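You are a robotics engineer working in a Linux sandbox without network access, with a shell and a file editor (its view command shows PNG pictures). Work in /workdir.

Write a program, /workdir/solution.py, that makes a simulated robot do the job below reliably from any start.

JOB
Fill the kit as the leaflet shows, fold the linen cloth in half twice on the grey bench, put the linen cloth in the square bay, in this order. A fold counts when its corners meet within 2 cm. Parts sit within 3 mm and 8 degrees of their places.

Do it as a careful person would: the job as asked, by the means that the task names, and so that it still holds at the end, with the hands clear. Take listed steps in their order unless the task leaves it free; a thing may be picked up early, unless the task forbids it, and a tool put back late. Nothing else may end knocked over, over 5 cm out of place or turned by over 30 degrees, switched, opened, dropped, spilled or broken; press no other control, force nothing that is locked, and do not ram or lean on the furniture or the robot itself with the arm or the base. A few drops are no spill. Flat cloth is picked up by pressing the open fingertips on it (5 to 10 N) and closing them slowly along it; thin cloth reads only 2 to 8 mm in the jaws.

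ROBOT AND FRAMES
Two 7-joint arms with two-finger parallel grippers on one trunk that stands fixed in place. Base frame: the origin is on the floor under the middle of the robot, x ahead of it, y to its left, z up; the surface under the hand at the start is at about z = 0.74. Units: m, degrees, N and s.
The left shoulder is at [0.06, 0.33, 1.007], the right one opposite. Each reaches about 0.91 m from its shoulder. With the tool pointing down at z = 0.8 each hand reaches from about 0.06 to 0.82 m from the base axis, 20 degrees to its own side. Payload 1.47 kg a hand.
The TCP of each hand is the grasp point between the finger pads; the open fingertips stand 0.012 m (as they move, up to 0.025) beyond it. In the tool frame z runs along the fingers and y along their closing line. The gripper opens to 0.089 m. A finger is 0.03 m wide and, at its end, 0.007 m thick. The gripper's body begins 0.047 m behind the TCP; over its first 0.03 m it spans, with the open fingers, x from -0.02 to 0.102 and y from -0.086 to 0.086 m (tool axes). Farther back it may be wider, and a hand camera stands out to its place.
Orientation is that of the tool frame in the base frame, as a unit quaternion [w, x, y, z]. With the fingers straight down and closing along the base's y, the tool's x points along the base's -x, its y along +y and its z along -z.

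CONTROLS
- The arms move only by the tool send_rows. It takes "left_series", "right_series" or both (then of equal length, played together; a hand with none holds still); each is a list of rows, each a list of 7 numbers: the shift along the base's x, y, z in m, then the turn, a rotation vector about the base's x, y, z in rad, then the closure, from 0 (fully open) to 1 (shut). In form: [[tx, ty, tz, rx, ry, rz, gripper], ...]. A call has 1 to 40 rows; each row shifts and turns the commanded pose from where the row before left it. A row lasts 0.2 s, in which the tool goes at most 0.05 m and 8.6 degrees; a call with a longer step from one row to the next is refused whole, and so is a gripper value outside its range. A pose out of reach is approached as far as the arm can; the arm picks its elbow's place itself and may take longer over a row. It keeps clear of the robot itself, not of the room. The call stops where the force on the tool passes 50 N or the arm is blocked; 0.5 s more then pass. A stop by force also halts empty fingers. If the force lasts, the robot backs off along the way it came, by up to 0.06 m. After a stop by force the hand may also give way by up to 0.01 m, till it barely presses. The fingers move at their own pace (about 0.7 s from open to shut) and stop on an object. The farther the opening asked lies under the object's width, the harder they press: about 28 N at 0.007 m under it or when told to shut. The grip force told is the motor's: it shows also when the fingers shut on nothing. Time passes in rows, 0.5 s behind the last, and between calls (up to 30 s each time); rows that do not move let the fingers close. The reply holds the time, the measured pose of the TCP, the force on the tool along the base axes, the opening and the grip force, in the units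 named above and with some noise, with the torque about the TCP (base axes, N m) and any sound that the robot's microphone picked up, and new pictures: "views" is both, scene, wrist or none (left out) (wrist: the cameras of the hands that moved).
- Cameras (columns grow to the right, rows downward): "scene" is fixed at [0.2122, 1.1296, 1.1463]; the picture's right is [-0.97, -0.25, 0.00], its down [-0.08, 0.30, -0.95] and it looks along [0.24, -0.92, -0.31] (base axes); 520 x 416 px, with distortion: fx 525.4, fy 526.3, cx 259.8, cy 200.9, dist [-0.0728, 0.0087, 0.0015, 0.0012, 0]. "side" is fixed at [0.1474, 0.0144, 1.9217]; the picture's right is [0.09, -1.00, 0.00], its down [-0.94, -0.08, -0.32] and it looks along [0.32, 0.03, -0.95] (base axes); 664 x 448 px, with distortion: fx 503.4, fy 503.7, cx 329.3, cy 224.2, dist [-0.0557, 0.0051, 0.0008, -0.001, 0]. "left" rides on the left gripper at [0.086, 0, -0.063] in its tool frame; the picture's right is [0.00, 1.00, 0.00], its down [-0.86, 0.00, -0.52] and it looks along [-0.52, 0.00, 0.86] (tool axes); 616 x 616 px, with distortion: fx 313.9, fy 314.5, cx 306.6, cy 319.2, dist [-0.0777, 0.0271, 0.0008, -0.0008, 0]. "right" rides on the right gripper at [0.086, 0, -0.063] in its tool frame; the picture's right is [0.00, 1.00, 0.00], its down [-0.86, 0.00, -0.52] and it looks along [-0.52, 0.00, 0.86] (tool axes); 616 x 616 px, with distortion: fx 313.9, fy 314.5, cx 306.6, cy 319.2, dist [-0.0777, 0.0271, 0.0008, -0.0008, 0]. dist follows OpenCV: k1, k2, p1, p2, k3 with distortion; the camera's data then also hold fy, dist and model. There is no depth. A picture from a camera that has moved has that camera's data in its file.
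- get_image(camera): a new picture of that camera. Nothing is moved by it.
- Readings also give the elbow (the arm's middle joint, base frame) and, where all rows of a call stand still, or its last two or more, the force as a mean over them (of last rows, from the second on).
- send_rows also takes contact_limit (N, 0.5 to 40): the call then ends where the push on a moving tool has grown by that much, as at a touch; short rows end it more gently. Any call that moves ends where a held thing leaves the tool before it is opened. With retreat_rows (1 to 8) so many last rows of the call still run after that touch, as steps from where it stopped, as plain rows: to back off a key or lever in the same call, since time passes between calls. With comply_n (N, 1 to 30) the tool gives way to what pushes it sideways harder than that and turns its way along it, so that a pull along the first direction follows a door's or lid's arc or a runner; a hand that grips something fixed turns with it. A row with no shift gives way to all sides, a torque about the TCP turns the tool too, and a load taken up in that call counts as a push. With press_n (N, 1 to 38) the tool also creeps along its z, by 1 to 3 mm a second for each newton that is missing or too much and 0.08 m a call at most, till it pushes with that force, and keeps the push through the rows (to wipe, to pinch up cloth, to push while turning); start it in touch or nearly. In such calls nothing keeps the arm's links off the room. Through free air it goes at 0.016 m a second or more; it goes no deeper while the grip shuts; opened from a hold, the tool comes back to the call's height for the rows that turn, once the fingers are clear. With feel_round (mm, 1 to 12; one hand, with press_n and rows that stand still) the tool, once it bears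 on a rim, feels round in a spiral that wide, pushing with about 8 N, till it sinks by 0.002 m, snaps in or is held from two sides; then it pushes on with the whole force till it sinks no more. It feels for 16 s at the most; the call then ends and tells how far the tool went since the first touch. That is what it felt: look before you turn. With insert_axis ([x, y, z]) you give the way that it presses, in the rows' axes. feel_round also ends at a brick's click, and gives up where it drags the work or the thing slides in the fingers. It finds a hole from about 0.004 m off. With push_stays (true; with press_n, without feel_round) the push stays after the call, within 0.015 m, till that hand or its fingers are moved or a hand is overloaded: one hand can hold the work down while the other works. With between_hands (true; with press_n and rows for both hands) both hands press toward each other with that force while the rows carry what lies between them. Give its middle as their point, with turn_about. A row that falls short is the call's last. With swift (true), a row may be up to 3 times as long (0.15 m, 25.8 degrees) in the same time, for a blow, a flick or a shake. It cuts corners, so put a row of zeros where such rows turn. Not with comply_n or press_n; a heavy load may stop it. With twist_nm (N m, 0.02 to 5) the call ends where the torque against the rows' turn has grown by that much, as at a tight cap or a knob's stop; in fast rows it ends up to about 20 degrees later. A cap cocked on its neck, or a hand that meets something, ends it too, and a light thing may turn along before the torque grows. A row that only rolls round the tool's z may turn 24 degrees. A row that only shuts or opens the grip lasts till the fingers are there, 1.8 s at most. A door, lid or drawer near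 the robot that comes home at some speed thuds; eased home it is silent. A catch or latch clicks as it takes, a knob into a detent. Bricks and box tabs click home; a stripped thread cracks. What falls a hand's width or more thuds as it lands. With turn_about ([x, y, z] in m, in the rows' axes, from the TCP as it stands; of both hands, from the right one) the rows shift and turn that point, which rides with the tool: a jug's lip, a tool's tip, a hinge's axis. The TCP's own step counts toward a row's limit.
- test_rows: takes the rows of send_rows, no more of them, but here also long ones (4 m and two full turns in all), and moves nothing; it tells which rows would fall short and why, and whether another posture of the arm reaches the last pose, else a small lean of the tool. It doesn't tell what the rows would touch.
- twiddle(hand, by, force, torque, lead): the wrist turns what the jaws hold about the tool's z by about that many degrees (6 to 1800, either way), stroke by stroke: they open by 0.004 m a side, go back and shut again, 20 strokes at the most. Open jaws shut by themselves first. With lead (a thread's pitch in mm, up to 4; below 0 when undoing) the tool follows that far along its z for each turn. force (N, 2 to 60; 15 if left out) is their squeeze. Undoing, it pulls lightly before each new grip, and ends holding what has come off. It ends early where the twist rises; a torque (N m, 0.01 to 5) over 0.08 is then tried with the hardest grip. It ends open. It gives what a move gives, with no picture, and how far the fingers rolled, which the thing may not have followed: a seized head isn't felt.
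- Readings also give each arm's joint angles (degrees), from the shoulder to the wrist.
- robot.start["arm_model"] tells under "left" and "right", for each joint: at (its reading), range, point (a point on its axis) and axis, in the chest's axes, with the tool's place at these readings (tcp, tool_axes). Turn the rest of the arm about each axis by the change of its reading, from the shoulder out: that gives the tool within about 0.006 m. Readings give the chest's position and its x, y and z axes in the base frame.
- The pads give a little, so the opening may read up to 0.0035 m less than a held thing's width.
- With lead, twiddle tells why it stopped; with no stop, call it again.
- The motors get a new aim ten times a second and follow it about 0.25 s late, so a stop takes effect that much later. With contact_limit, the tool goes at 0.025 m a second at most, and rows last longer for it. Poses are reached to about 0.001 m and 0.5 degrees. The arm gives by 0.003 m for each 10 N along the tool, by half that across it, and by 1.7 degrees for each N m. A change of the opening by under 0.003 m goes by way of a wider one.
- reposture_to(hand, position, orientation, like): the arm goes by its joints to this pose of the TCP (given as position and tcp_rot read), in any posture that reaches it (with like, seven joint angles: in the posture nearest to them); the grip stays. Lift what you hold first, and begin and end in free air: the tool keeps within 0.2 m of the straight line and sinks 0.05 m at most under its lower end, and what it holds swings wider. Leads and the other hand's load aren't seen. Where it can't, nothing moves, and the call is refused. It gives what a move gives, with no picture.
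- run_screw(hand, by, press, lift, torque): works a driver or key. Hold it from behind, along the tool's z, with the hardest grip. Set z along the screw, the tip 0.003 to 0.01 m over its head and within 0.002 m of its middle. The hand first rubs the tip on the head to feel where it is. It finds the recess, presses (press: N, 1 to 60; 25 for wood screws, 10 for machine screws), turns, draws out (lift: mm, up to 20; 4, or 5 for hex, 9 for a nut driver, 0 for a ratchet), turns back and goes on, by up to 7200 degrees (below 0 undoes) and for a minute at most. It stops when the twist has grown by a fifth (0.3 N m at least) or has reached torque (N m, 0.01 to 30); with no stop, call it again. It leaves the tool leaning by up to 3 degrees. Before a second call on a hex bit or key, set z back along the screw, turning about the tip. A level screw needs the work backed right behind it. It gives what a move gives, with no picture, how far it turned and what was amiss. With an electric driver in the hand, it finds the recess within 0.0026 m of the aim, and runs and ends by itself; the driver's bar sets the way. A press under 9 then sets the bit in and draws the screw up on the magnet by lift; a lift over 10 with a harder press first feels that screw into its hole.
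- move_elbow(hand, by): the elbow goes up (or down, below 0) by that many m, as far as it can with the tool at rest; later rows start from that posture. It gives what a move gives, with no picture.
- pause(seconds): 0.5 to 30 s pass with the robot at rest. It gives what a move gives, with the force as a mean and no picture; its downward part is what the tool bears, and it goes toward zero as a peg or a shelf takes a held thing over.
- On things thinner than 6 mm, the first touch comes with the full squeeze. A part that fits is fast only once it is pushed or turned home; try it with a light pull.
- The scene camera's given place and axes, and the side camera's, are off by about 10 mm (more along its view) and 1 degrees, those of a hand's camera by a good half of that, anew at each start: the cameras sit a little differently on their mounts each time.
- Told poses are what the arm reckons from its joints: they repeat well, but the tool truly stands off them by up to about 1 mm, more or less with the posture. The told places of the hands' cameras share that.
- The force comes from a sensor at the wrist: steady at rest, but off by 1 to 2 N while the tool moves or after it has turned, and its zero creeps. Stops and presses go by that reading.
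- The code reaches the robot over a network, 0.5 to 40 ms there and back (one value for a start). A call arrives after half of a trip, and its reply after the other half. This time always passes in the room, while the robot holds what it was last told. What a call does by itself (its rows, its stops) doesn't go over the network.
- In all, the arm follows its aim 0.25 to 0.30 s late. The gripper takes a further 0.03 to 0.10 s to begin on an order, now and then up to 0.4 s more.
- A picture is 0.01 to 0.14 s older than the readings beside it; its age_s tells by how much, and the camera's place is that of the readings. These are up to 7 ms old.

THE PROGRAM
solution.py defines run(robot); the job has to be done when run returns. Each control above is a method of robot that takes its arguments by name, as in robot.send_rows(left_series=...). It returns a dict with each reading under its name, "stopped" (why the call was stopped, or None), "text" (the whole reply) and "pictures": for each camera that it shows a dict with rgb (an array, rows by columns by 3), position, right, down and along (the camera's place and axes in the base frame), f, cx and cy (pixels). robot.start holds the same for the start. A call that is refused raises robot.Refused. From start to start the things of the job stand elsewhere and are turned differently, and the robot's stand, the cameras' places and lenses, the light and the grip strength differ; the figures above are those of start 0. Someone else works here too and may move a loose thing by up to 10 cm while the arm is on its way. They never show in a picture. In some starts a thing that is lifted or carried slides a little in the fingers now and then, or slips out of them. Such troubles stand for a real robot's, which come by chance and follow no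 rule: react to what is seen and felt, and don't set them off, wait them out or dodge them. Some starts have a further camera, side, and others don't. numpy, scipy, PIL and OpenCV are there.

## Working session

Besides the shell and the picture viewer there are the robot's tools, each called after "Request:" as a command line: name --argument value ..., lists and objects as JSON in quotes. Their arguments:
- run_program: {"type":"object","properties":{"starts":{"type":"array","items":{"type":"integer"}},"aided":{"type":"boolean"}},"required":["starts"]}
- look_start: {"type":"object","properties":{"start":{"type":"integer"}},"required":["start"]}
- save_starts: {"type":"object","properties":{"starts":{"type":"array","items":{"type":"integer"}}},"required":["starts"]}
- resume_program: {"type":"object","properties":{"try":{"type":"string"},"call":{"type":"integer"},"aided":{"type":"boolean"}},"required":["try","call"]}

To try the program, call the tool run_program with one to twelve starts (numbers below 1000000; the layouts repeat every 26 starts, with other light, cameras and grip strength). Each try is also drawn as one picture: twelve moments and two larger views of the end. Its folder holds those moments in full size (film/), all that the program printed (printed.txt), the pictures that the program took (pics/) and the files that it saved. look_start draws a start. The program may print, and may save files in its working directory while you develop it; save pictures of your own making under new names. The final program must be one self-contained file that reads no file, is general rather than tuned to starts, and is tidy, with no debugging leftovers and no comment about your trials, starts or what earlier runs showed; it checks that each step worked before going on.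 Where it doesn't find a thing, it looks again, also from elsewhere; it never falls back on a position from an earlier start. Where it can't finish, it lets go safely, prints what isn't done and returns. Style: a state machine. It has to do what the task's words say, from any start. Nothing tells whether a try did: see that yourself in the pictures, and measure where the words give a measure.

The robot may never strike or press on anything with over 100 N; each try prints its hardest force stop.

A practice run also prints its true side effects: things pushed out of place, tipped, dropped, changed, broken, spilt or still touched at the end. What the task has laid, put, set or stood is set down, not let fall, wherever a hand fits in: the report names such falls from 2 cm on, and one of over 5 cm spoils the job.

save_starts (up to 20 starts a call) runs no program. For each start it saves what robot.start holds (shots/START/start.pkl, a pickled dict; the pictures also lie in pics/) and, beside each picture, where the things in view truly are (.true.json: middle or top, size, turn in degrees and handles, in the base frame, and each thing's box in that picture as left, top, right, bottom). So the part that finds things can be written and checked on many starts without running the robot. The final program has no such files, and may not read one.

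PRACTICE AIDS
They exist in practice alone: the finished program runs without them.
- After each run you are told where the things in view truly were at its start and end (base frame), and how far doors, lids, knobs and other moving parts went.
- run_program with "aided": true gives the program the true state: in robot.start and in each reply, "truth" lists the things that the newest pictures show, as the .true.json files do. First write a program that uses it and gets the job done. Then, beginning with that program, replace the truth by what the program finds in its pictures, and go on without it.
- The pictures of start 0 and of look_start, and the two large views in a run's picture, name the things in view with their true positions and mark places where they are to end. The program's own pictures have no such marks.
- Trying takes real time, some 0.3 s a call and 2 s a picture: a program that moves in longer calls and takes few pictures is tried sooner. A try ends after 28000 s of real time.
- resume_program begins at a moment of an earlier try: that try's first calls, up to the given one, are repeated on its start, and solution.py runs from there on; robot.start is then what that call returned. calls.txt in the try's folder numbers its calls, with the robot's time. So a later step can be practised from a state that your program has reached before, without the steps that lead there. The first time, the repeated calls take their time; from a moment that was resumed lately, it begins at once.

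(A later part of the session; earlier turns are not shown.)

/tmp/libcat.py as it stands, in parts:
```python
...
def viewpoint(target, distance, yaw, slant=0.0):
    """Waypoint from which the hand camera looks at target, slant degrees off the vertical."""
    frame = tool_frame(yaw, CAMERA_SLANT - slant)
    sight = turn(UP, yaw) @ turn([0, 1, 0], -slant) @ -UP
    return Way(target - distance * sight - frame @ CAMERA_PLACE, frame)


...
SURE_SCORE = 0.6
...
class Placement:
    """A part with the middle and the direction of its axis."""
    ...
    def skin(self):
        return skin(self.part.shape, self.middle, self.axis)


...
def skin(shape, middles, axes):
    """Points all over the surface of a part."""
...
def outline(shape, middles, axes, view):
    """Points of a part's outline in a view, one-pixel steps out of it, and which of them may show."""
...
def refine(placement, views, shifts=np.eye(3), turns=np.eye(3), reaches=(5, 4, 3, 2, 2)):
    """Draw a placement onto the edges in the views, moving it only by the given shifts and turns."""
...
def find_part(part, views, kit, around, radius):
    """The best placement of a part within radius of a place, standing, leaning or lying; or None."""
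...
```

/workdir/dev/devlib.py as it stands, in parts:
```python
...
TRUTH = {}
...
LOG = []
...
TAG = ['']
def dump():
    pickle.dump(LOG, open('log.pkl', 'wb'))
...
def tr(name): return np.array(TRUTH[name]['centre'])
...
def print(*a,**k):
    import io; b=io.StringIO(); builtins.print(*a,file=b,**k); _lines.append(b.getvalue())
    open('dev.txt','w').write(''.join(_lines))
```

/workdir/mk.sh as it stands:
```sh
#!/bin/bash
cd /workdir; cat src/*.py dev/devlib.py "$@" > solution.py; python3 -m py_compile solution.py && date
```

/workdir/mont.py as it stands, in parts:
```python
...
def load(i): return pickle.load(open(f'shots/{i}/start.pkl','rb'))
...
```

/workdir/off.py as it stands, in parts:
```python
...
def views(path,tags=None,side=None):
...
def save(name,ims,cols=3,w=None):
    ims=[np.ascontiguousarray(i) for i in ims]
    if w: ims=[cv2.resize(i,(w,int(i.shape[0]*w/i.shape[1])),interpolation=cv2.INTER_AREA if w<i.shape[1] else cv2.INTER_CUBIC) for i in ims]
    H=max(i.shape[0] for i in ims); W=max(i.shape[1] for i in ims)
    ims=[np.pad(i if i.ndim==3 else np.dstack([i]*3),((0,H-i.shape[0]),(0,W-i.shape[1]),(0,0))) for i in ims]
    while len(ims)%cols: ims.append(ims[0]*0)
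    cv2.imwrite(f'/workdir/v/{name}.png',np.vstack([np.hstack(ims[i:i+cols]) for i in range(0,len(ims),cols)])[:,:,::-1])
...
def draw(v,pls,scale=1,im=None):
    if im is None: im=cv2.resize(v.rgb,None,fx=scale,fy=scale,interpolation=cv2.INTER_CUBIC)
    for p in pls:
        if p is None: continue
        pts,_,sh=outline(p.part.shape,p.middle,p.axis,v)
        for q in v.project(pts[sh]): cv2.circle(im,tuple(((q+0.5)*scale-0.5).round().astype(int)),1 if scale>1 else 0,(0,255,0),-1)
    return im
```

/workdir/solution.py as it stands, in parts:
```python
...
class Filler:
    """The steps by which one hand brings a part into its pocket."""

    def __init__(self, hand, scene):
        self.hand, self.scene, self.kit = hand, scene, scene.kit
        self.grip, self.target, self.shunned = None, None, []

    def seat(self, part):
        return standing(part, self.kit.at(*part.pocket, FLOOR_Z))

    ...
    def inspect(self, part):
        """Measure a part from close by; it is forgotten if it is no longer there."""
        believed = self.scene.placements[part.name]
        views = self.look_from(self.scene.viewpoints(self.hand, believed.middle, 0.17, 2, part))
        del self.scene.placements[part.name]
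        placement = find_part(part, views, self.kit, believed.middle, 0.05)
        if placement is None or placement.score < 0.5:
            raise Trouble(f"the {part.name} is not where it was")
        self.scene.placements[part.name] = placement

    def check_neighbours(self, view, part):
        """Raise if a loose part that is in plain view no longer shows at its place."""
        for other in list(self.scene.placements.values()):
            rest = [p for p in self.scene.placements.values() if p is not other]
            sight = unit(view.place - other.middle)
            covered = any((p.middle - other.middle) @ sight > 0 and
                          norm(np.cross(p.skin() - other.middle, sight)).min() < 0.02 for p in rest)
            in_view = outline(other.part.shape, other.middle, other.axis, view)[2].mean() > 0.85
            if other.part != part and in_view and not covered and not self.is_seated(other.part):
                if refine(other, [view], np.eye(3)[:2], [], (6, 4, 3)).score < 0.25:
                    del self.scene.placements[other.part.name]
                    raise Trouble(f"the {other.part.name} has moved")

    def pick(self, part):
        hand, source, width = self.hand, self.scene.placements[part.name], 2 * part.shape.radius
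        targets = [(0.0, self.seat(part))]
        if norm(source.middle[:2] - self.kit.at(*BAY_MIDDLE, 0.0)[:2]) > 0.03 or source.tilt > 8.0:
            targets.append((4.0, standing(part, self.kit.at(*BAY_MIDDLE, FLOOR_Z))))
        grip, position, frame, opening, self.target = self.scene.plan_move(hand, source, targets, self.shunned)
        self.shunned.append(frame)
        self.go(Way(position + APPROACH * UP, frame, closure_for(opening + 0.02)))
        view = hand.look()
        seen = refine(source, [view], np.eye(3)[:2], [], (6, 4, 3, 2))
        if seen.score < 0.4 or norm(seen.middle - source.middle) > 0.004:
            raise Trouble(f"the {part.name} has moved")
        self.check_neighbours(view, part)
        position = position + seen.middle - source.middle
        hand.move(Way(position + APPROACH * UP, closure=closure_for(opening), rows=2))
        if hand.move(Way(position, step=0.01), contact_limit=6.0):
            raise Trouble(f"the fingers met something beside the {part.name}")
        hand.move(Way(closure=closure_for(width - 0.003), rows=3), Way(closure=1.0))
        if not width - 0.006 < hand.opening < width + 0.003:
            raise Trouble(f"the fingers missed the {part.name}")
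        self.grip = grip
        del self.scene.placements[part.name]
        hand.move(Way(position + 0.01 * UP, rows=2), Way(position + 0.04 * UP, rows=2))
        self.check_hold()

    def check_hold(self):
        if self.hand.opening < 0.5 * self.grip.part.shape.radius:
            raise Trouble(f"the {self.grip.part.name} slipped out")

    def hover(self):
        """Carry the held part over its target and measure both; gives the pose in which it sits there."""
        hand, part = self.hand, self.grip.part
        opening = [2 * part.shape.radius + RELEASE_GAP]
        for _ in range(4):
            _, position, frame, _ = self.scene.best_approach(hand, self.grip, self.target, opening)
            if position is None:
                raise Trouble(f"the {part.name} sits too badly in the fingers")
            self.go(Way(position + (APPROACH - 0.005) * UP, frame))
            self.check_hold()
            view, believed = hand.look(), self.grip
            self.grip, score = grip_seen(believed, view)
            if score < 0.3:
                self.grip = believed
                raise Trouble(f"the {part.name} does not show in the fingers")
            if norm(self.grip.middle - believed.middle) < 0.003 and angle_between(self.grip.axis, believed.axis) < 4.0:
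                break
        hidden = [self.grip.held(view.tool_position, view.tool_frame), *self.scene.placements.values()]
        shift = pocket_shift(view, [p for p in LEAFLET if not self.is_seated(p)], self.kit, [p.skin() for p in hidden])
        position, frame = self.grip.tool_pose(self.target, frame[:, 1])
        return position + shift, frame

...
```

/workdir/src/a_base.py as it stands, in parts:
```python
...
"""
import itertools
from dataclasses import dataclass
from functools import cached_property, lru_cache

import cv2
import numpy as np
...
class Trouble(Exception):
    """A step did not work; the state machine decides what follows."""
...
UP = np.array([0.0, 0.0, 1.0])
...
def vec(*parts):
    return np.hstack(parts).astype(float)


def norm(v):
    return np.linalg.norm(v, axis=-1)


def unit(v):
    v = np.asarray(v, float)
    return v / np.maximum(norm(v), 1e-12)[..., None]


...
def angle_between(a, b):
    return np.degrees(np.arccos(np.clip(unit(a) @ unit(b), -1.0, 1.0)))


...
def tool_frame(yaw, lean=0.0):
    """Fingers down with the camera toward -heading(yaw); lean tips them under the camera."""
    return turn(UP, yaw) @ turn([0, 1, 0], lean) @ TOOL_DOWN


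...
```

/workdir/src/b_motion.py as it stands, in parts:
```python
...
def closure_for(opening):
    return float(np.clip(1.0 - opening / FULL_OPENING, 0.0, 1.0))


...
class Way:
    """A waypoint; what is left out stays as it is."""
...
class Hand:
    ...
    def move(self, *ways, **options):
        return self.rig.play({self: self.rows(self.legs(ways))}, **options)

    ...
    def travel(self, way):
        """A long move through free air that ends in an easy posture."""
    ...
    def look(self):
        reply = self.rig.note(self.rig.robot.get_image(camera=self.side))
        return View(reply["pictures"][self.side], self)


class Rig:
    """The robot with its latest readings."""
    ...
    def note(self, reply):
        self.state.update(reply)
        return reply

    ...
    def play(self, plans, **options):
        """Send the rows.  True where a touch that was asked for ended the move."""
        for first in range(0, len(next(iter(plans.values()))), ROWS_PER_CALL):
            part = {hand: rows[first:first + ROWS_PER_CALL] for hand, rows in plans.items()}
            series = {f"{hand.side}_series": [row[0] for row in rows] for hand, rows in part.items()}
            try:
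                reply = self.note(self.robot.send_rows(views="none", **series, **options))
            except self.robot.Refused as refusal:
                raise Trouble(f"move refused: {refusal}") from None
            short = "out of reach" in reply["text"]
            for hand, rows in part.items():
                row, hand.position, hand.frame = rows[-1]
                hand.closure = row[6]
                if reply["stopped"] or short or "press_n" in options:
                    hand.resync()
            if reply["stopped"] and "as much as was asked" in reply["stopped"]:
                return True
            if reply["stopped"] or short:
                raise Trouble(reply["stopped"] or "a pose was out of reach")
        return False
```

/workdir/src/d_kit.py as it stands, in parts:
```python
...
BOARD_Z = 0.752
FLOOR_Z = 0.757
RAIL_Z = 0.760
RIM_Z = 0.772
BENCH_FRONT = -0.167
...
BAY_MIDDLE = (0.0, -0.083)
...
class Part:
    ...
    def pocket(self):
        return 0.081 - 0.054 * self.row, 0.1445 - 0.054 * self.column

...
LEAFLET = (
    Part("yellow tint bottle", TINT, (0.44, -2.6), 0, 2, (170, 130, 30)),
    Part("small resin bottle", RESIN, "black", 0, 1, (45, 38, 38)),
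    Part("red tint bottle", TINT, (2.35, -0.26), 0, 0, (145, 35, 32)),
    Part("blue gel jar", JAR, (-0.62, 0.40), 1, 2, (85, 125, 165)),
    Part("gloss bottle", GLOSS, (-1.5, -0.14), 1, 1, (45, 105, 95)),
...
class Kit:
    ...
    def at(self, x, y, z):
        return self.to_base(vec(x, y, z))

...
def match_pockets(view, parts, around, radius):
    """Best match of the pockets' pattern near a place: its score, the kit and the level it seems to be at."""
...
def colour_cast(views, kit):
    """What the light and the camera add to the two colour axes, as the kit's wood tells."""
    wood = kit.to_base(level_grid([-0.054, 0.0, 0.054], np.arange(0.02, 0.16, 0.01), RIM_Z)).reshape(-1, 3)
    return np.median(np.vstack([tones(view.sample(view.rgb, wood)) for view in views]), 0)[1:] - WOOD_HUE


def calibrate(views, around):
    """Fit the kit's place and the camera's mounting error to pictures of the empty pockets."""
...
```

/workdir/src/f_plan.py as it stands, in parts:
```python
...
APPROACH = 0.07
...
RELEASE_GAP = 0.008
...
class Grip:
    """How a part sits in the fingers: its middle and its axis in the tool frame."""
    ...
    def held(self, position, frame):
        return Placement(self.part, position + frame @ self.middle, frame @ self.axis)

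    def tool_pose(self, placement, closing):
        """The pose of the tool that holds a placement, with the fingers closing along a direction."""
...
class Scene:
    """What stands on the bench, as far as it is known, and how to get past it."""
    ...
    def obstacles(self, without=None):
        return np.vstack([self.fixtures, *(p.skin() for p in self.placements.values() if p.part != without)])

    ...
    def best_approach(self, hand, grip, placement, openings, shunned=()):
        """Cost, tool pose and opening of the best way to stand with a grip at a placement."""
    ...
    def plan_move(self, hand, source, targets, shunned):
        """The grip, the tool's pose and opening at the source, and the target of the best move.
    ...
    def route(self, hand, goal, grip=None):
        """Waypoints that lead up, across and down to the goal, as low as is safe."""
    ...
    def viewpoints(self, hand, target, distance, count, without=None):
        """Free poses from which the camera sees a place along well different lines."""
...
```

View /workdir/start0/pics/000_side.png

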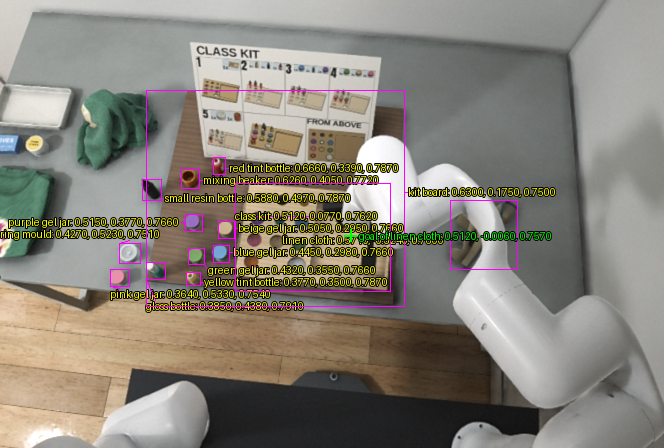

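```bash
cd /workdir; cat > /tmp/a.py <<'E'
from off import *
V=views('019_start0')
L=pickle.load(open('runs/019_start0/log.pkl','rb'))
print([(i,v.tag) for i,v in enumerate(V)])
ims=[]
for v,l in zip(V,L):
    if 'grip' in l:
        n,m,a=l['grip']; p=[q for q in LEAFLET if q.name==n][0]
        g=Grip(p,m,a); pl=g.held(v.tool_position,v.tool_frame)
        ims.append(draw(v,[pl],2)[300:1000,250:1000])
save('a',ims[:2],2)
E
python3 /tmp/a.py 2>&1 || (cd /workdir && PYTHONPATH=. python3 /tmp/a.py)
```

```text
[(0, 'over'), (1, 'lkit'), (2, 'lkit'), (3, 'lkit'), (4, 'lkit'), (5, 'parts'), (6, 'parts'), (7, 'parts'), (8, 'insp yellow tint bottle'), (9, 'insp yellow tint bottle'), (10, 'pick yellow tint bottle'), (11, 'put yellow tint bottle'), (12, 'insp small resin bottle'), (13, 'insp small resin bottle'), (14, 'pick small resin bottle'), (15, 'put small resin bottle'), (16, 'put small resin bottle'), (17, 'put small resin bottle')]
```

View /workdir/v/a.png

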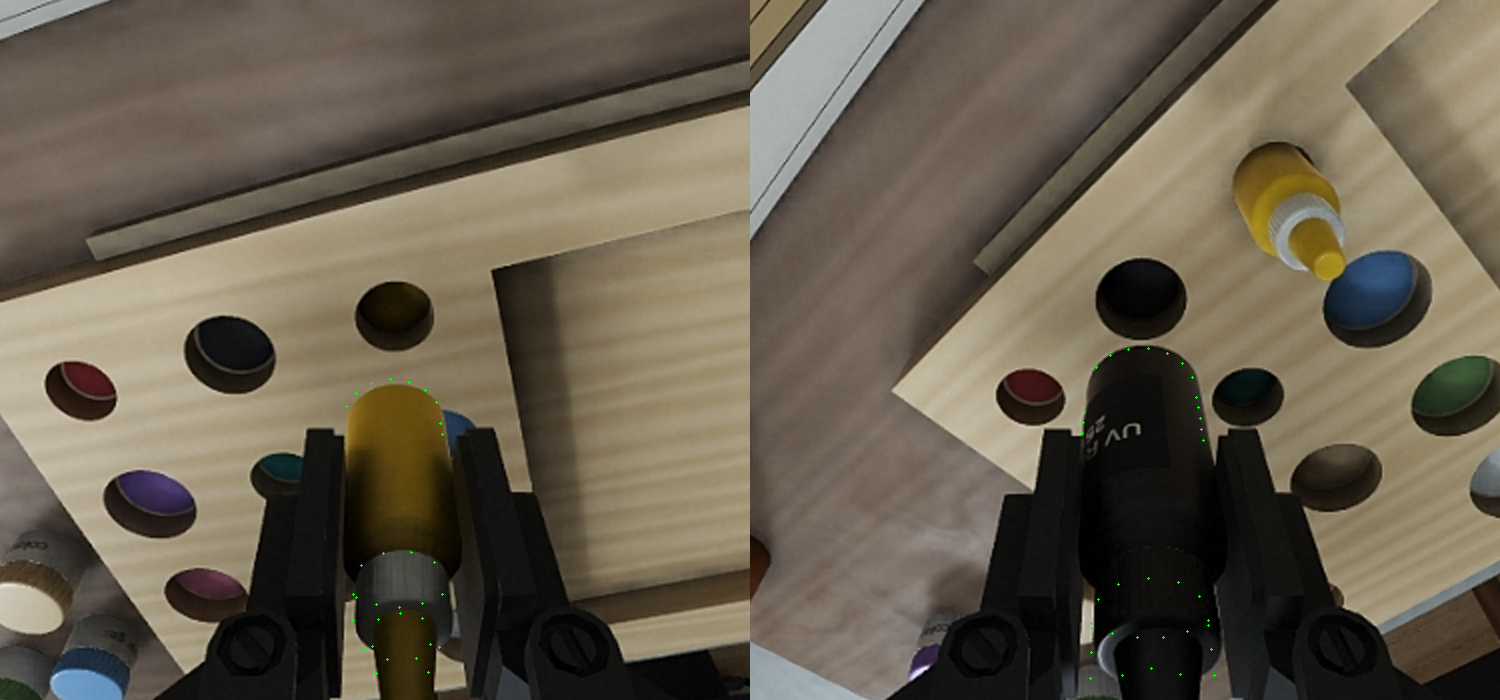

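```bash
cd /workdir; python3 - <<'E'
import re
p='src/a_base.py'; s=open(p).read()
s=s.replace("import itertools\nfrom dataclasses import dataclass\n","import itertools\nfrom collections import Counter\nfrom dataclasses import dataclass\nfrom enum import Enum, auto\n")
open(p,'w').write(s)
p='src/b_motion.py'; s=open(p).read()
s=s.replace('''if reply["stopped"] and "as much as was asked" in reply["stopped"]:''','''if reply["stopped"] and ("as much as was asked" in reply["stopped"] or "feel_round" in options):''')
open(p,'w').write(s)
p='src/d_kit.py'; s=open(p).read()
s=s.replace("FLOOR_Z = 0.757\n","FLOOR_Z = 0.757\nSEAT_Z = 0.760\n")
open(p,'w').write(s)
E
cat > src/g_filler.py <<'E'
# --------------------------------------------------------------------------
# Filling the kit
# --------------------------------------------------------------------------

SEARCH_AREAS = ((0.02, 0.33), (0.0, 0.05), (0.05, 0.45), (0.02, 0.25), (0.0, -0.2))


def standing(part, foot):
    return Placement(part, foot + UP * part.shape.height / 2, UP)


class Filler:
    """The steps by which one hand brings a part into its pocket."""

    def __init__(self, hand, scene):
        self.hand, self.scene, self.kit = hand, scene, scene.kit
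        self.grip, self.target, self.shunned = None, None, []

    def seat(self, part):
        return standing(part, self.kit.at(*part.pocket, SEAT_Z))

    def parking(self, part):
        """A free place in the bay, where a part can stand to be gripped anew."""
        others = self.scene.obstacles(without=part)
        feet = [self.kit.at(*(vec(BAY_MIDDLE) + shift), FLOOR_Z) for shift in itertools.product((0, -0.04, 0.04), repeat=2)]
        return standing(part, max(feet, key=lambda foot: min(0.07, norm(others - foot)[:].min())))

    def is_seated(self, part):
        placement = self.scene.placements.get(part.name)
        return placement is not None and norm(placement.middle - self.seat(part).middle) < 0.004 and placement.tilt < 8.0

    def go(self, goal):
        self.hand.move(*self.scene.route(self.hand, goal, self.grip))

    def look_from(self, ways):
        views = []
        for way in ways:
            way.closure = 0.0
            self.go(way)
            views.append(self.hand.look())
        return views

    def survey(self, around, radius=0.24):
        """Look over an area from three sides and note where the missing parts are."""
        views = self.look_from(self.scene.viewpoints(self.hand, around, 0.33, 3))
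        for part in LEAFLET:
            if part.name not in self.scene.placements:
                placement = find_part(part, views, self.kit, around, radius)
                if placement:
                    self.scene.placements[part.name] = placement

    def inspect(self, part):
        """Measure a part from close by; it is forgotten if it is no longer there."""
        believed = self.scene.placements[part.name]
        views = self.look_from(self.scene.viewpoints(self.hand, believed.middle, 0.17, 2, part))
        del self.scene.placements[part.name]
        placement = find_part(part, views, self.kit, believed.middle, 0.05)
        if placement is None:
            raise Trouble(f"the {part.name} is not where it was")
        self.scene.placements[part.name] = placement

    def check_neighbours(self, view, part):
        """Raise if a loose part that is in plain view no longer shows at its place."""
        for other in list(self.scene.placements.values()):
            rest = [p for p in self.scene.placements.values() if p is not other]
            sight = unit(view.place - other.middle)
            covered = any((p.middle - other.middle) @ sight > 0 and
                          norm(np.cross(p.skin() - other.middle, sight)).min() < 0.02 for p in rest)
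            in_view = outline(other.part.shape, other.middle, other.axis, view)[2].mean() > 0.85
            if other.part != part and in_view and not covered and not self.is_seated(other.part):
                if refine(other, [view], np.eye(3)[:2], [], (6, 4, 3)).score < 0.25:
                    del self.scene.placements[other.part.name]
                    raise Trouble(f"the {other.part.name} has moved")

    def pick(self, part):
        hand, source, width = self.hand, self.scene.placements[part.name], 2 * part.shape.radius
        targets = [(0.0, self.seat(part))]
        if norm(source.middle - self.parking(part).middle) > 0.03 or source.tilt > 8.0:
            targets.append((4.0, self.parking(part)))
        grip, position, frame, opening, self.target = self.scene.plan_move(hand, source, targets, self.shunned)
        self.go(Way(position + APPROACH * UP, frame, closure_for(opening + 0.02)))
        view = hand.look()
        seen = refine(source, [view], np.eye(3)[:2], [], (6, 4, 3, 2))
        if seen.score < 0.35 or norm(seen.middle - source.middle) > 0.004:
            self.shunned.append(frame)
            raise Trouble(f"the {part.name} has moved")
        self.check_neighbours(view, part)
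        self.shunned.append(frame)
        position = position + seen.middle - source.middle
        hand.move(Way(position + APPROACH * UP, closure=closure_for(opening), rows=2))
        if hand.move(Way(position, step=0.01), contact_limit=6.0):
            raise Trouble(f"the fingers met something beside the {part.name}")
        hand.move(Way(closure=closure_for(width - 0.003), rows=3), Way(closure=1.0))
        if not width - 0.006 < hand.opening < width + 0.003:
            hand.move(Way(closure=closure_for(opening), rows=3))
            raise Trouble(f"the fingers missed the {part.name}")
        self.grip, self.shunned = grip, []
        del self.scene.placements[part.name]
        hand.move(Way(position + 0.01 * UP, rows=2), Way(position + 0.04 * UP, rows=2))
        self.check_hold()

    def holds(self):
        return self.grip is not None and self.hand.opening > 0.5 * self.grip.part.shape.radius

    def check_hold(self):
        if not self.holds():
            raise Trouble(f"the {self.grip.part.name} slipped out")

    def hover(self):
        """Carry the held part over its target and measure both; gives the pose in which it sits there."""
        hand, part = self.hand, self.grip.part
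        opening = [2 * part.shape.radius + RELEASE_GAP]
        for _ in range(4):
            _, position, frame, _ = self.scene.best_approach(hand, self.grip, self.target, opening)
            if position is None:
                raise Trouble(f"the {part.name} sits too badly in the fingers")
            self.go(Way(position + (APPROACH - 0.005) * UP, frame))
            self.check_hold()
            view, believed = hand.look(), self.grip
            self.grip = grip_seen(believed, view)
            if norm(self.grip.middle - believed.middle) < 0.003 and angle_between(self.grip.axis, believed.axis) < 4.0:
                break
        hidden = [self.grip.held(view.tool_position, view.tool_frame), *self.scene.placements.values()]
        shift = pocket_shift(view, [p for p in LEAFLET if not self.is_seated(p)], self.kit, [p.skin() for p in hidden])
        position, frame = self.grip.tool_pose(self.target, frame[:, 1])
        return position + shift, frame

    def put(self):
        """Set the held part down at its target; on a pocket's rim it feels round for the way in."""
        hand, part = self.hand, self.grip.part
        position, frame = self.hover()
        hand.move(Way(vec(position[:2], hand.position[2]), frame), Way(position + 0.02 * UP, step=0.015), Way())
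        touched = hand.move(Way(position - 0.01 * UP, step=0.0025), contact_limit=4.0)
        if norm(self.target.middle - self.seat(part).middle) < 0.001 and hand.position[2] > position[2] + 0.004:
            hand.move(Way(rows=2), press_n=8.0, feel_round=4.0, insert_axis=[0.0, 0.0, -1.0])
            touched = hand.position[2] < position[2] + 0.006
        self.check_hold()
        if not touched:
            raise Trouble(f"the {part.name} did not come down to its place")
        self.let_go()

    def let_go(self):
        hand, part = self.hand, self.grip.part
        hand.move(Way(closure=closure_for(2 * part.shape.radius + RELEASE_GAP)), Way(rows=2))
        self.scene.placements[part.name], self.grip = self.target, None
        hand.move(Way(hand.position + 0.02 * UP, step=0.01), Way(hand.position + APPROACH * UP, step=0.025),
                  Way(closure=0.2, rows=2))
        seen = refine(self.target, [hand.look()], np.eye(3)[:2], [])
        if seen.score < 0.35 or norm(seen.middle - self.target.middle) > 0.003:
            self.scene.placements[part.name] = Placement(part, self.target.middle + 0.005 * UP, UP)
            raise Trouble(f"the {part.name} does not show at its place")

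    def rise(self):
        """Lift the hand straight out of whatever it is in."""
        if self.hand.position[2] < RIM_Z + 0.11:
            self.hand.move(Way(self.hand.position + 0.05 * UP, step=0.015))

    def check_kit(self):
        """Measure all the parts in their pockets; those that do not sit there are forgotten."""
        views = self.look_from(self.scene.viewpoints(self.hand, self.kit.at(0.0, 0.09, RIM_Z), 0.24, 3))
        for part in LEAFLET:
            seen = refine(self.seat(part), views)
            if seen.score < 0.3 or norm(seen.middle - self.seat(part).middle) > 0.004 or seen.tilt > 7.0:
                self.scene.placements[part.name] = Placement(part, self.seat(part).middle + 0.005 * UP, UP)


E
cat > src/z_job.py <<'E'
# --------------------------------------------------------------------------
# The job
# --------------------------------------------------------------------------

OVERLOOKS = ((0.42, 0.2, -200.0), (0.40, 0.05, -230.0), (0.45, 0.3, -160.0))
CALIBRATION_LOOKS = ((0.15, -110.0), (0.02, -190.0), (0.16, -200.0), (0.09, -290.0))
LOOK_Z = 1.06


class State(Enum):
    FIND_KIT = auto()
    NEXT_PART = auto()
    SEARCH_PARTS = auto()
    INSPECT_PART = auto()
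    PICK_PART = auto()
    PUT_PART = auto()
    RECOVER_PART = auto()
    CHECK_KIT = auto()
    GIVE_UP = auto()
    END = auto()


AFTER_TROUBLE = {
    State.FIND_KIT: State.FIND_KIT,
    State.SEARCH_PARTS: State.RECOVER_PART,
    State.INSPECT_PART: State.RECOVER_PART,
    State.PICK_PART: State.RECOVER_PART,
    State.PUT_PART: State.RECOVER_PART,
    State.RECOVER_PART: State.RECOVER_PART,
    State.CHECK_KIT: State.RECOVER_PART,
    State.GIVE_UP: State.END,
}
MOST_VISITS = 8


class Job:
    """The state machine: each state is the method of its name and returns the next state."""

    def __init__(self, robot):
        self.rig = Rig(robot)
        self.kit = self.filler = self.part = None
        self.visits, self.state = Counter(), State.FIND_KIT

    def run(self):
        while self.state is not State.END:
            self.visits[self.state, self.part] += 1
            try:
                if self.visit > MOST_VISITS and self.state is not State.NEXT_PART:
                    self.state = State.GIVE_UP
                self.state = getattr(self, self.state.name.lower())()
            except Trouble as trouble:
                print(f"{self.state.name}: {trouble}")
                self.state = AFTER_TROUBLE[self.state]

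    @property
    def visit(self):
        return self.visits[self.state, self.part]

    def find_kit(self):
        hand = self.rig.left
        x, y, yaw = OVERLOOKS[(self.visit - 1) % len(OVERLOOKS)]
        self.rig.right.travel(Way(vec(0.42, -0.3, LOOK_Z), tool_frame(-180.0)))
        hand.travel(Way(vec(x, y, LOOK_Z), tool_frame(yaw, 10.0)))
        views = [hand.look()]
        score, kit, _ = match_pockets(views[0], LEAFLET, (x, y), 0.3)
        if score < 0.55:
            raise Trouble("the kit does not show")
        for y, yaw in CALIBRATION_LOOKS:
            hand.move(viewpoint(kit.at(0.0, y, RIM_Z), 0.25, yaw, 25.0))
            views.append(hand.look())
        self.kit, hand.mount_error = calibrate(views, kit.at(0.0, 0.09, 0.0))
        hand.colour_cast = colour_cast(views, self.kit)
        self.rig.right.travel(Way(self.kit.at(-0.03, -0.42, LOOK_Z), tool_frame(-180.0)))
        self.filler = Filler(hand, Scene(self.rig, self.kit))
        return State.NEXT_PART

    def next_part(self):
        placements = self.filler.scene.placements
        self.part = next((part for part in LEAFLET if not self.filler.is_seated(part)), None)
        if self.part is None:
            return State.CHECK_KIT
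        placement = placements.get(self.part.name)
        if placement is None or (len(placements) < len(LEAFLET) and self.visits[State.SEARCH_PARTS, self.part] == 0):
            return State.SEARCH_PARTS
        plain = placement.tilt < 1.0 and placement.score > SURE_SCORE and not self.visits[State.PICK_PART, self.part]
        return State.PICK_PART if plain else State.INSPECT_PART

    def search_parts(self):
        self.filler.survey(self.kit.at(*SEARCH_AREAS[(self.visit - 1) % len(SEARCH_AREAS)], BOARD_Z))
        return State.NEXT_PART

    def inspect_part(self):
        self.filler.inspect(self.part)
        return State.NEXT_PART if self.filler.is_seated(self.part) else State.PICK_PART

    def pick_part(self):
        self.filler.pick(self.part)
        return State.PUT_PART

    def put_part(self):
        self.filler.put()
        return State.NEXT_PART

    def recover_part(self):
        filler = self.filler
        filler.rise()
        if not filler.holds():
            filler.grip = None
            return State.NEXT_PART
        if self.visits[State.PUT_PART, self.part] % 2 == 0:
            filler.target = filler.parking(self.part)
        return State.PUT_PART

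    def check_kit(self):
        self.filler.check_kit()
        return State.END if all(map(self.filler.is_seated, LEAFLET)) else State.NEXT_PART

    def give_up(self):
        print("Not done")
        return State.END


def run(robot):
    Job(robot).run()
E
cat > dev/k2.py <<'E'

def truepl(p):
    t=TRUTH[p.name]; return np.array(t['centre']),t['tilt']
def grip_seen(grip,view):
    c,t=truepl(grip.part); tg=(c-view.tool_position)@view.tool_frame
    print('   inhand true-prior',(tg-grip.middle)*1000,t,'open',round(view.opening*1000,1)); LOG[-1]['grip']=(grip.part.name,grip.middle,grip.axis); return grip
_ps=pocket_shift
def pocket_shift(*a):
    s=_ps(*a); print('   shift',s*1000); return s
def spy(job):
    for st in State:
        n=st.name.lower()
        if hasattr(job,n):
            def wrapf(f,n):
                def g():
                    TAG[0]=n+' '+(job.part.name if job.part else '')
                    if n not in('next_part','put_part'): print(round(job.rig.state['t']),TAG[0])
                    r=f()
                    if n in('search_parts',): print('   ',[(k[:4],round(p.score,2),round(p.tilt),round(float(norm(p.middle-tr(k))*1000),1)) for k,p in job.filler.scene.placements.items() if k in TRUTH and not job.filler.is_seated(p.part)])
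                    if n=='inspect_part': p=job.filler.scene.placements[job.part.name]; print('   ',round(p.score,2),(p.middle-tr(job.part.name))*1000,round(p.tilt),TRUTH[job.part.name]['tilt'])
                    if n=='put_part': print('   true-target',(tr(job.part.name)-job.filler.target.middle)*1000,TRUTH[job.part.name]['tilt'])
                    if n=='find_kit': print('   kit',(job.kit.middle-tr('class kit')[:2])*1000,job.kit.yaw,job.rig.left.mount_error*1000)
                    return r
                return g
            setattr(job,n,wrapf(getattr(job,n),n))
def run(robot):
    np.set_printoptions(precision=1)
    job=Job(robot); job.rig.note(robot.start); spy(job)
    try: job.run()
    except Exception:
        import traceback; print(traceback.format_exc())
    finally: dump()
E
./mk.sh dev/k2.py
```

```text
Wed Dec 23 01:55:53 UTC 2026
```

Request:
run_program --starts '[0,1,2,5,14,18]' --aided true

```text
start 0: the program ran to its end; ended at 308 s after 143 calls; force stops 0; side effects: none; picture: runs/020_start0/film.png
truly, at the start (base frame, m): green gel jar middle [0.432, 0.355, 0.766], turned -100.0 degrees; blue gel jar middle [0.445, 0.298, 0.766], turned 0.0 degrees; pink gel jar middle [0.364, 0.533, 0.754], turned -78.0 degrees; purple gel jar middle [0.515, 0.377, 0.766], turned 95.0 degrees; beige gel jar middle [0.505, 0.295, 0.766], turned 107.0 degrees; ring mould middle [0.427, 0.523, 0.751], turned 147.0 degrees; mixing beaker middle [0.626, 0.405, 0.772], turned 27.0 degrees; gloss bottle middle [0.385, 0.438, 0.791], turned 125.0 degrees; yellow tint bottle middle [0.377, 0.35, 0.787], turned -49.0 degrees; red tint bottle middle [0.666, 0.339, 0.787], turned 37.0 degrees; small resin bottle middle [0.588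, 0.497, 0.787], turned 167.0 degrees; linen cloth middle [0.571, -0.324, 0.76], its own corners [[0.644, -0.424, 0.741], [0.592, -0.345, 0.741], [0.525, -0.253, 0.741], [0.463, -0.361, 0.741]], 25% lying open; grey bench top [0.735, 0.205, 0.74], turned -90.0 degrees; square bay top [0.512, -0.006, 0.757], turned -90.0 degrees; class kit middle [0.512, 0.077, 0.762], turned -90.0 degrees; kit board middle [0.63, 0.175, 0.75], turned -90.0 degrees
truly, at the end (base frame, m): green gel jar middle [0.432, 0.355, 0.766], turned -100.0 degrees; blue gel jar middle [0.539, 0.114, 0.774], turned 30.0 degrees; pink gel jar middle [0.364, 0.533, 0.754], turned -78.0 degrees; purple gel jar middle [0.515, 0.377, 0.766], turned 95.0 degrees; beige gel jar middle [0.505, 0.295, 0.766], turned 107.0 degrees; ring mould middle [0.427, 0.523, 0.751], turned 147.0 degrees; mixing beaker middle [0.626, 0.405, 0.772], turned 27.0 degrees; gloss bottle middle [0.538, 0.169, 0.799], turned 110.0 degrees; yellow tint bottle middle [0.593, 0.115, 0.795], turned -76.0 degrees; red tint bottle middle [0.592, 0.222, 0.795], turned -83.0 degrees; small resin bottle middle [0.593, 0.168, 0.807], turned 107.0 degrees; linen cloth middle [0.571, -0.324, 0.76], its own corners [[0.644, -0.424, 0.741], [0.592, -0.345, 0.741], [0.525, -0.253, 0.741], [0.463, -0.361, 0.741]], 25% lying open; grey bench top [0.735, 0.205, 0.74], turned -90.0 degrees; square bay top [0.512, -0.005, 0.757], turned -90.0 degrees; green t-shirt middle [0.759, 0.641, 0.775], its own corners (two of the hem, then the upper outer ends) [[0.679, 0.646, 0.742], [0.756, 0.665, 0.742], [0.776, 0.542, 0.741], [0.699, 0.713, 0.743]], the middle of its top edge [0.852, 0.589, 0.742], 18% lying open; kit board middle [0.63, 0.175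, 0.75], turned -90.0 degrees

start 1: the program ran to its end; ended at 248 s after 112 calls; force stops 0; side effects: none; picture: runs/020_start1/film.png
truly, at the start (base frame, m): green gel jar middle [0.372, 0.578, 0.754], turned -56.0 degrees; blue gel jar middle [0.473, 0.486, 0.766], turned 29.0 degrees; pink gel jar middle [0.558, 0.46, 0.766], turned 113.0 degrees; purple gel jar middle [0.487, 0.593, 0.754], turned -105.0 degrees; beige gel jar middle [0.428, 0.582, 0.754], turned 170.0 degrees; ring mould middle [0.603, 0.355, 0.763], turned -153.0 degrees; mixing beaker middle [0.516, 0.394, 0.772], turned -8.0 degrees; gloss bottle middle [0.424, 0.376, 0.791], turned 116.0 degrees; yellow tint bottle middle [0.297, 0.356, 0.775], turned 19.0 degrees; red tint bottle middle [0.612, 0.558, 0.751], turned -180.0 degrees; small resin bottle middle [0.668, 0.463, 0.799], turned 97.0 degrees; linen cloth middle [0.47, -0.246, 0.757], its own corners [[0.534, -0.334, 0.741], [0.493, -0.249, 0.741], [0.43, -0.173, 0.741], [0.359, -0.285, 0.741]], 26% lying open; grey bench top [0.685, 0.255, 0.74], turned -90.0 degrees; square bay top [0.462, 0.044, 0.757], turned -90.0 degrees; class kit middle [0.462, 0.127, 0.762], turned -90.0 degrees; kit board middle [0.58, 0.225, 0.75], turned -90.0 degrees
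truly, at the end (base frame, m): green gel jar middle [0.372, 0.578, 0.754], turned -56.0 degrees; blue gel jar middle [0.473, 0.486, 0.766], turned 29.0 degrees; pink gel jar middle [0.558, 0.46, 0.766], turned 113.0 degrees; purple gel jar middle [0.487, 0.593, 0.754], turned -105.0 degrees; beige gel jar middle [0.428, 0.582, 0.754], turned 170.0 degrees; ring mould middle [0.603, 0.355, 0.763], turned -152.0 degrees; mixing beaker middle [0.516, 0.394, 0.772], turned -8.0 degrees; gloss bottle middle [0.424, 0.376, 0.791], turned 116.0 degrees; yellow tint bottle middle [0.544, 0.164, 0.795], turned 19.0 degrees; red tint bottle middle [0.612, 0.558, 0.751], turned -180.0 degrees; small resin bottle middle [0.544, 0.217, 0.807], turned -53.0 degrees; linen cloth middle [0.47, -0.246, 0.757], its own corners [[0.534, -0.334, 0.741], [0.493, -0.249, 0.741], [0.43, -0.173, 0.741], [0.359, -0.285, 0.741]], 26% lying open; square bay top [0.463, 0.043, 0.757], turned -90.0 degrees; green t-shirt middle [0.709, 0.691, 0.774], its own corners (two of the hem, then the upper outer ends) [[0.629, 0.696, 0.742], [0.706, 0.714, 0.742], [0.727, 0.591, 0.741], [0.649, 0.763, 0.743]], the middle of its top edge [0.802, 0.638, 0.742], 18% lying open; cream middle [0.637, 0.88, 0.757], turned -90.0 degrees; folded green t-shirt middle [0.45, 0.907, 0.771], turned -89.0 degrees

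start 2: the program ran to its end; ended at 237 s after 117 calls; force stops 0; side effects: none; picture: runs/020_start2/film.png
truly, at the start (base frame, m): green gel jar middle [0.2, 0.454, 0.76], turned 131.0 degrees; blue gel jar middle [0.199, 0.259, 0.76], turned 169.0 degrees; pink gel jar middle [0.48, 0.487, 0.76], turned -24.0 degrees; purple gel jar middle [0.326, 0.443, 0.766], turned -90.0 degrees; beige gel jar middle [0.392, 0.505, 0.754], turned -85.0 degrees; ring mould middle [0.366, 0.33, 0.763], turned -70.0 degrees; mixing beaker middle [0.383, 0.424, 0.772], turned 170.0 degrees; gloss bottle middle [0.295, 0.376, 0.791], turned 142.0 degrees; yellow tint bottle middle [0.297, 0.496, 0.775], turned 105.0 degrees; red tint bottle middle [0.521, 0.418, 0.787], turned 25.0 degrees; small resin bottle middle [0.468, 0.34, 0.799], turned 2.0 degrees; linen cloth middle [0.431, -0.292, 0.754], its own corners [[0.472, -0.403, 0.741], [0.442, -0.321, 0.741], [0.407, -0.197, 0.741], [0.318, -0.243, 0.741]], 27% lying open; grey bench top [0.585, 0.205, 0.74], turned -90.0 degrees; square bay top [0.362, -0.006, 0.757], turned -90.0 degrees; class kit leaflet middle [0.644, 0.175, 0.885], turned -90.0 degrees; class kit middle [0.362, 0.077, 0.762], turned -90.0 degrees
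truly, at the end (base frame, m): green gel jar middle [0.2, 0.454, 0.76], turned 131.0 degrees; blue gel jar middle [0.199, 0.259, 0.76], turned 169.0 degrees; pink gel jar middle [0.48, 0.487, 0.76], turned -24.0 degrees; purple gel jar middle [0.326, 0.443, 0.766], turned -90.0 degrees; beige gel jar middle [0.392, 0.505, 0.754], turned -85.0 degrees; ring mould middle [0.366, 0.33, 0.763], turned -70.0 degrees; mixing beaker middle [0.383, 0.424, 0.772], turned 170.0 degrees; gloss bottle middle [0.295, 0.376, 0.791], turned 142.0 degrees; yellow tint bottle middle [0.443, 0.115, 0.795], turned 0.0 degrees; red tint bottle middle [0.521, 0.418, 0.787], turned 25.0 degrees; small resin bottle middle [0.442, 0.169, 0.807], turned -43.0 degrees; linen cloth middle [0.431, -0.292, 0.754], its own corners [[0.472, -0.403, 0.741], [0.442, -0.321, 0.741], [0.407, -0.197, 0.741], [0.318, -0.243, 0.741]], 27% lying open; square bay top [0.362, -0.005, 0.757], turned -90.0 degrees; class kit middle [0.362, 0.078, 0.762], turned -90.0 degrees; kit board middle [0.48, 0.175, 0.75], turned -90.0 degrees

start 5: the program ran to its end; ended at 239 s after 102 calls; force stops 0; side effects: none; picture: runs/020_start5/film.png
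truly, at the start (base frame, m): green gel jar middle [0.34, 0.569, 0.766], turned -100.0 degrees; blue gel jar middle [0.301, 0.469, 0.761], turned -118.0 degrees; pink gel jar middle [0.331, 0.402, 0.766], turned 57.0 degrees; purple gel jar middle [0.556, 0.465, 0.766], turned -104.0 degrees; beige gel jar middle [0.448, 0.637, 0.754], turned 119.0 degrees; ring mould middle [0.378, 0.632, 0.751], turned -176.0 degrees; mixing beaker middle [0.408, 0.515, 0.772], turned 124.0 degrees; gloss bottle middle [0.415, 0.438, 0.791], turned 23.0 degrees; yellow tint bottle middle [0.629, 0.548, 0.787], turned 125.0 degrees; red tint bottle middle [0.5, 0.454, 0.787], turned 28.0 degrees; small resin bottle middle [0.587, 0.398, 0.799], turned 164.0 degrees; linen cloth middle [0.475, -0.222, 0.756], its own corners [[0.547, -0.303, 0.741], [0.5, -0.211, 0.74], [0.399, -0.146, 0.741], [0.361, -0.242, 0.741]], 27% lying open; grey bench top [0.685, 0.305, 0.74], turned -90.0 degrees; square bay top [0.462, 0.094, 0.757], turned -90.0 degrees; class kit middle [0.462, 0.177, 0.762], turned -90.0 degrees; kit board middle [0.58, 0.275, 0.75], turned -90.0 degrees
truly, at the end (base frame, m): green gel jar middle [0.34, 0.569, 0.766], turned -100.0 degrees; blue gel jar middle [0.301, 0.469, 0.76], turned -118.0 degrees; pink gel jar middle [0.331, 0.402, 0.766], turned 57.0 degrees; purple gel jar middle [0.556, 0.465, 0.766], turned -104.0 degrees; beige gel jar middle [0.448, 0.637, 0.754], turned 119.0 degrees; ring mould middle [0.378, 0.632, 0.751], turned -176.0 degrees; mixing beaker middle [0.408, 0.515, 0.772], turned 124.0 degrees; gloss bottle middle [0.415, 0.438, 0.791], turned 23.0 degrees; yellow tint bottle middle [0.543, 0.215, 0.795], turned 84.0 degrees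; red tint bottle middle [0.5, 0.454, 0.787], turned 28.0 degrees; small resin bottle middle [0.543, 0.269, 0.807], turned 123.0 degrees; linen cloth middle [0.475, -0.222, 0.756], its own corners [[0.547, -0.303, 0.741], [0.5, -0.211, 0.74], [0.399, -0.146, 0.741], [0.361, -0.242, 0.741]], 27% lying open; square bay top [0.462, 0.094, 0.757], turned -90.0 degrees; green t-shirt middle [0.709, 0.741, 0.775], its own corners (two of the hem, then the upper outer ends) [[0.629, 0.746, 0.742], [0.706, 0.764, 0.742], [0.727, 0.641, 0.741], [0.649, 0.813, 0.743]], the middle of its top edge [0.802, 0.688, 0.742], 18% lying open; class kit leaflet middle [0.744, 0.275, 0.885], turned -90.0 degrees; kit board middle [0.58, 0.275, 0.75], turned -90.0 degrees

start 14: the program ran to its end; ended at 190 s after 95 calls; force stops 1, the hardest at 58 N; side effects: none; picture: runs/020_start14/film.png
truly, at the start (base frame, m): green gel jar middle [0.531, 0.543, 0.754], turned -54.0 degrees; blue gel jar middle [0.389, 0.517, 0.754], turned 92.0 degrees; pink gel jar middle [0.334, 0.497, 0.754], turned 137.0 degrees; purple gel jar middle [0.462, 0.513, 0.754], turned 108.0 degrees; beige gel jar middle [0.363, 0.364, 0.766], turned 149.0 degrees; ring mould middle [0.426, 0.305, 0.763], turned -90.0 degrees; mixing beaker middle [0.581, 0.514, 0.757], turned -175.0 degrees; gloss bottle middle [0.614, 0.402, 0.791], turned 150.0 degrees; yellow tint bottle middle [0.574, 0.328, 0.787], turned 153.0 degrees; red tint bottle middle [0.41, 0.432, 0.787], turned 145.0 degrees; small resin bottle middle [0.333, 0.308, 0.799], turned 41.0 degrees; linen cloth middle [0.489, -0.232, 0.756], its own corners [[0.504, -0.355, 0.741], [0.498, -0.263, 0.741], [0.471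, -0.141, 0.741], [0.374, -0.204, 0.741]], 28% lying open; grey bench top [0.685, 0.205, 0.74], turned -90.0 degrees; square bay top [0.462, -0.006, 0.757], turned -90.0 degrees; class kit middle [0.462, 0.077, 0.762], turned -90.0 degrees; kit board middle [0.58, 0.175, 0.75], turned -90.0 degrees
truly, at the end (base frame, m): green gel jar middle [0.531, 0.543, 0.754], turned -54.0 degrees; blue gel jar middle [0.389, 0.517, 0.754], turned 92.0 degrees; pink gel jar middle [0.334, 0.497, 0.754], turned 137.0 degrees; purple gel jar middle [0.462, 0.513, 0.754], turned 108.0 degrees; beige gel jar middle [0.363, 0.364, 0.766], turned 149.0 degrees; ring mould middle [0.426, 0.305, 0.763], turned -90.0 degrees; mixing beaker middle [0.581, 0.514, 0.757], turned -175.0 degrees; gloss bottle middle [0.614, 0.402, 0.791], turned 150.0 degrees; yellow tint bottle middle [0.543, 0.115, 0.795], turned 123.0 degrees; red tint bottle middle [0.41, 0.432, 0.787], turned 145.0 degrees; small resin bottle middle [0.543, 0.169, 0.807], turned -3.0 degrees; linen cloth middle [0.489, -0.232, 0.756], its own corners [[0.504, -0.355, 0.741], [0.498, -0.263, 0.741], [0.471, -0.141, 0.741], [0.374, -0.204, 0.741]], 28% lying open; grey bench top [0.685, 0.205, 0.74], turned -90.0 degrees; square bay top [0.462, -0.006, 0.757], turned -90.0 degrees; green t-shirt middle [0.709, 0.641, 0.775], its own corners (two of the hem, then the upper outer ends) [[0.629, 0.646, 0.742], [0.706, 0.665, 0.742], [0.726, 0.542, 0.741], [0.649, 0.713, 0.743]], the middle of its top edge [0.802, 0.589, 0.742], 18% lying open; cream middle [0.637, 0.83, 0.757], turned -90.0 degrees

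start 18: the program ran to its end; ended at 311 s after 145 calls; force stops 0; side effects: none; picture: runs/020_start18/film.png
truly, at the start (base frame, m): green gel jar middle [0.528, 0.274, 0.766], turned -82.0 degrees; blue gel jar middle [0.445, 0.272, 0.766], turned 6.0 degrees; pink gel jar middle [0.491, 0.33, 0.766], turned 161.0 degrees; purple gel jar middle [0.335, 0.348, 0.766], turned 80.0 degrees; beige gel jar middle [0.598, 0.322, 0.766], turned -144.0 degrees; ring mould middle [0.371, 0.461, 0.751], turned 51.0 degrees; mixing beaker middle [0.414, 0.39, 0.772], turned -159.0 degrees; gloss bottle middle [0.477, 0.451, 0.779], turned -96.0 degrees; yellow tint bottle middle [0.547, 0.485, 0.775], turned -54.0 degrees; red tint bottle middle [0.64, 0.386, 0.787], turned -134.0 degrees; small resin bottle middle [0.573, 0.475, 0.754], turned -180.0 degrees; linen cloth middle [0.557, -0.357, 0.76], its own corners [[0.606, -0.461, 0.741], [0.576, -0.373, 0.741], [0.549, -0.287, 0.741], [0.445, -0.321, 0.742]], 25% lying open; grey bench top [0.685, 0.155, 0.74], turned -90.0 degrees; square bay top [0.462, -0.056, 0.757], turned -90.0 degrees; class kit middle [0.462, 0.027, 0.762], turned -90.0 degrees; kit board middle [0.58, 0.125, 0.75], turned -90.0 degrees
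truly, at the end (base frame, m): green gel jar middle [0.528, 0.274, 0.766], turned -82.0 degrees; blue gel jar middle [0.445, 0.272, 0.766], turned 6.0 degrees; pink gel jar middle [0.491, 0.33, 0.766], turned 161.0 degrees; purple gel jar middle [0.335, 0.348, 0.766], turned 80.0 degrees; beige gel jar middle [0.598, 0.322, 0.766], turned -144.0 degrees; ring mould middle [0.371, 0.461, 0.751], turned 51.0 degrees; mixing beaker middle [0.414, 0.39, 0.772], turned -159.0 degrees; gloss bottle middle [0.477, 0.451, 0.779], turned -96.0 degrees; yellow tint bottle middle [0.542, 0.064, 0.795], turned -54.0 degrees; red tint bottle middle [0.64, 0.386, 0.787], turned -134.0 degrees; small resin bottle middle [0.543, 0.118, 0.807], turned 0.0 degrees; linen cloth middle [0.557, -0.357, 0.76], its own corners [[0.606, -0.461, 0.741], [0.576, -0.373, 0.741], [0.549, -0.287, 0.741], [0.445, -0.321, 0.742]], 25% lying open; square bay top [0.462, -0.056, 0.757], turned -90.0 degrees; class kit middle [0.462, 0.027, 0.762], turned -90.0 degrees; kit board middle [0.58, 0.125, 0.75], turned -90.0 degrees
```

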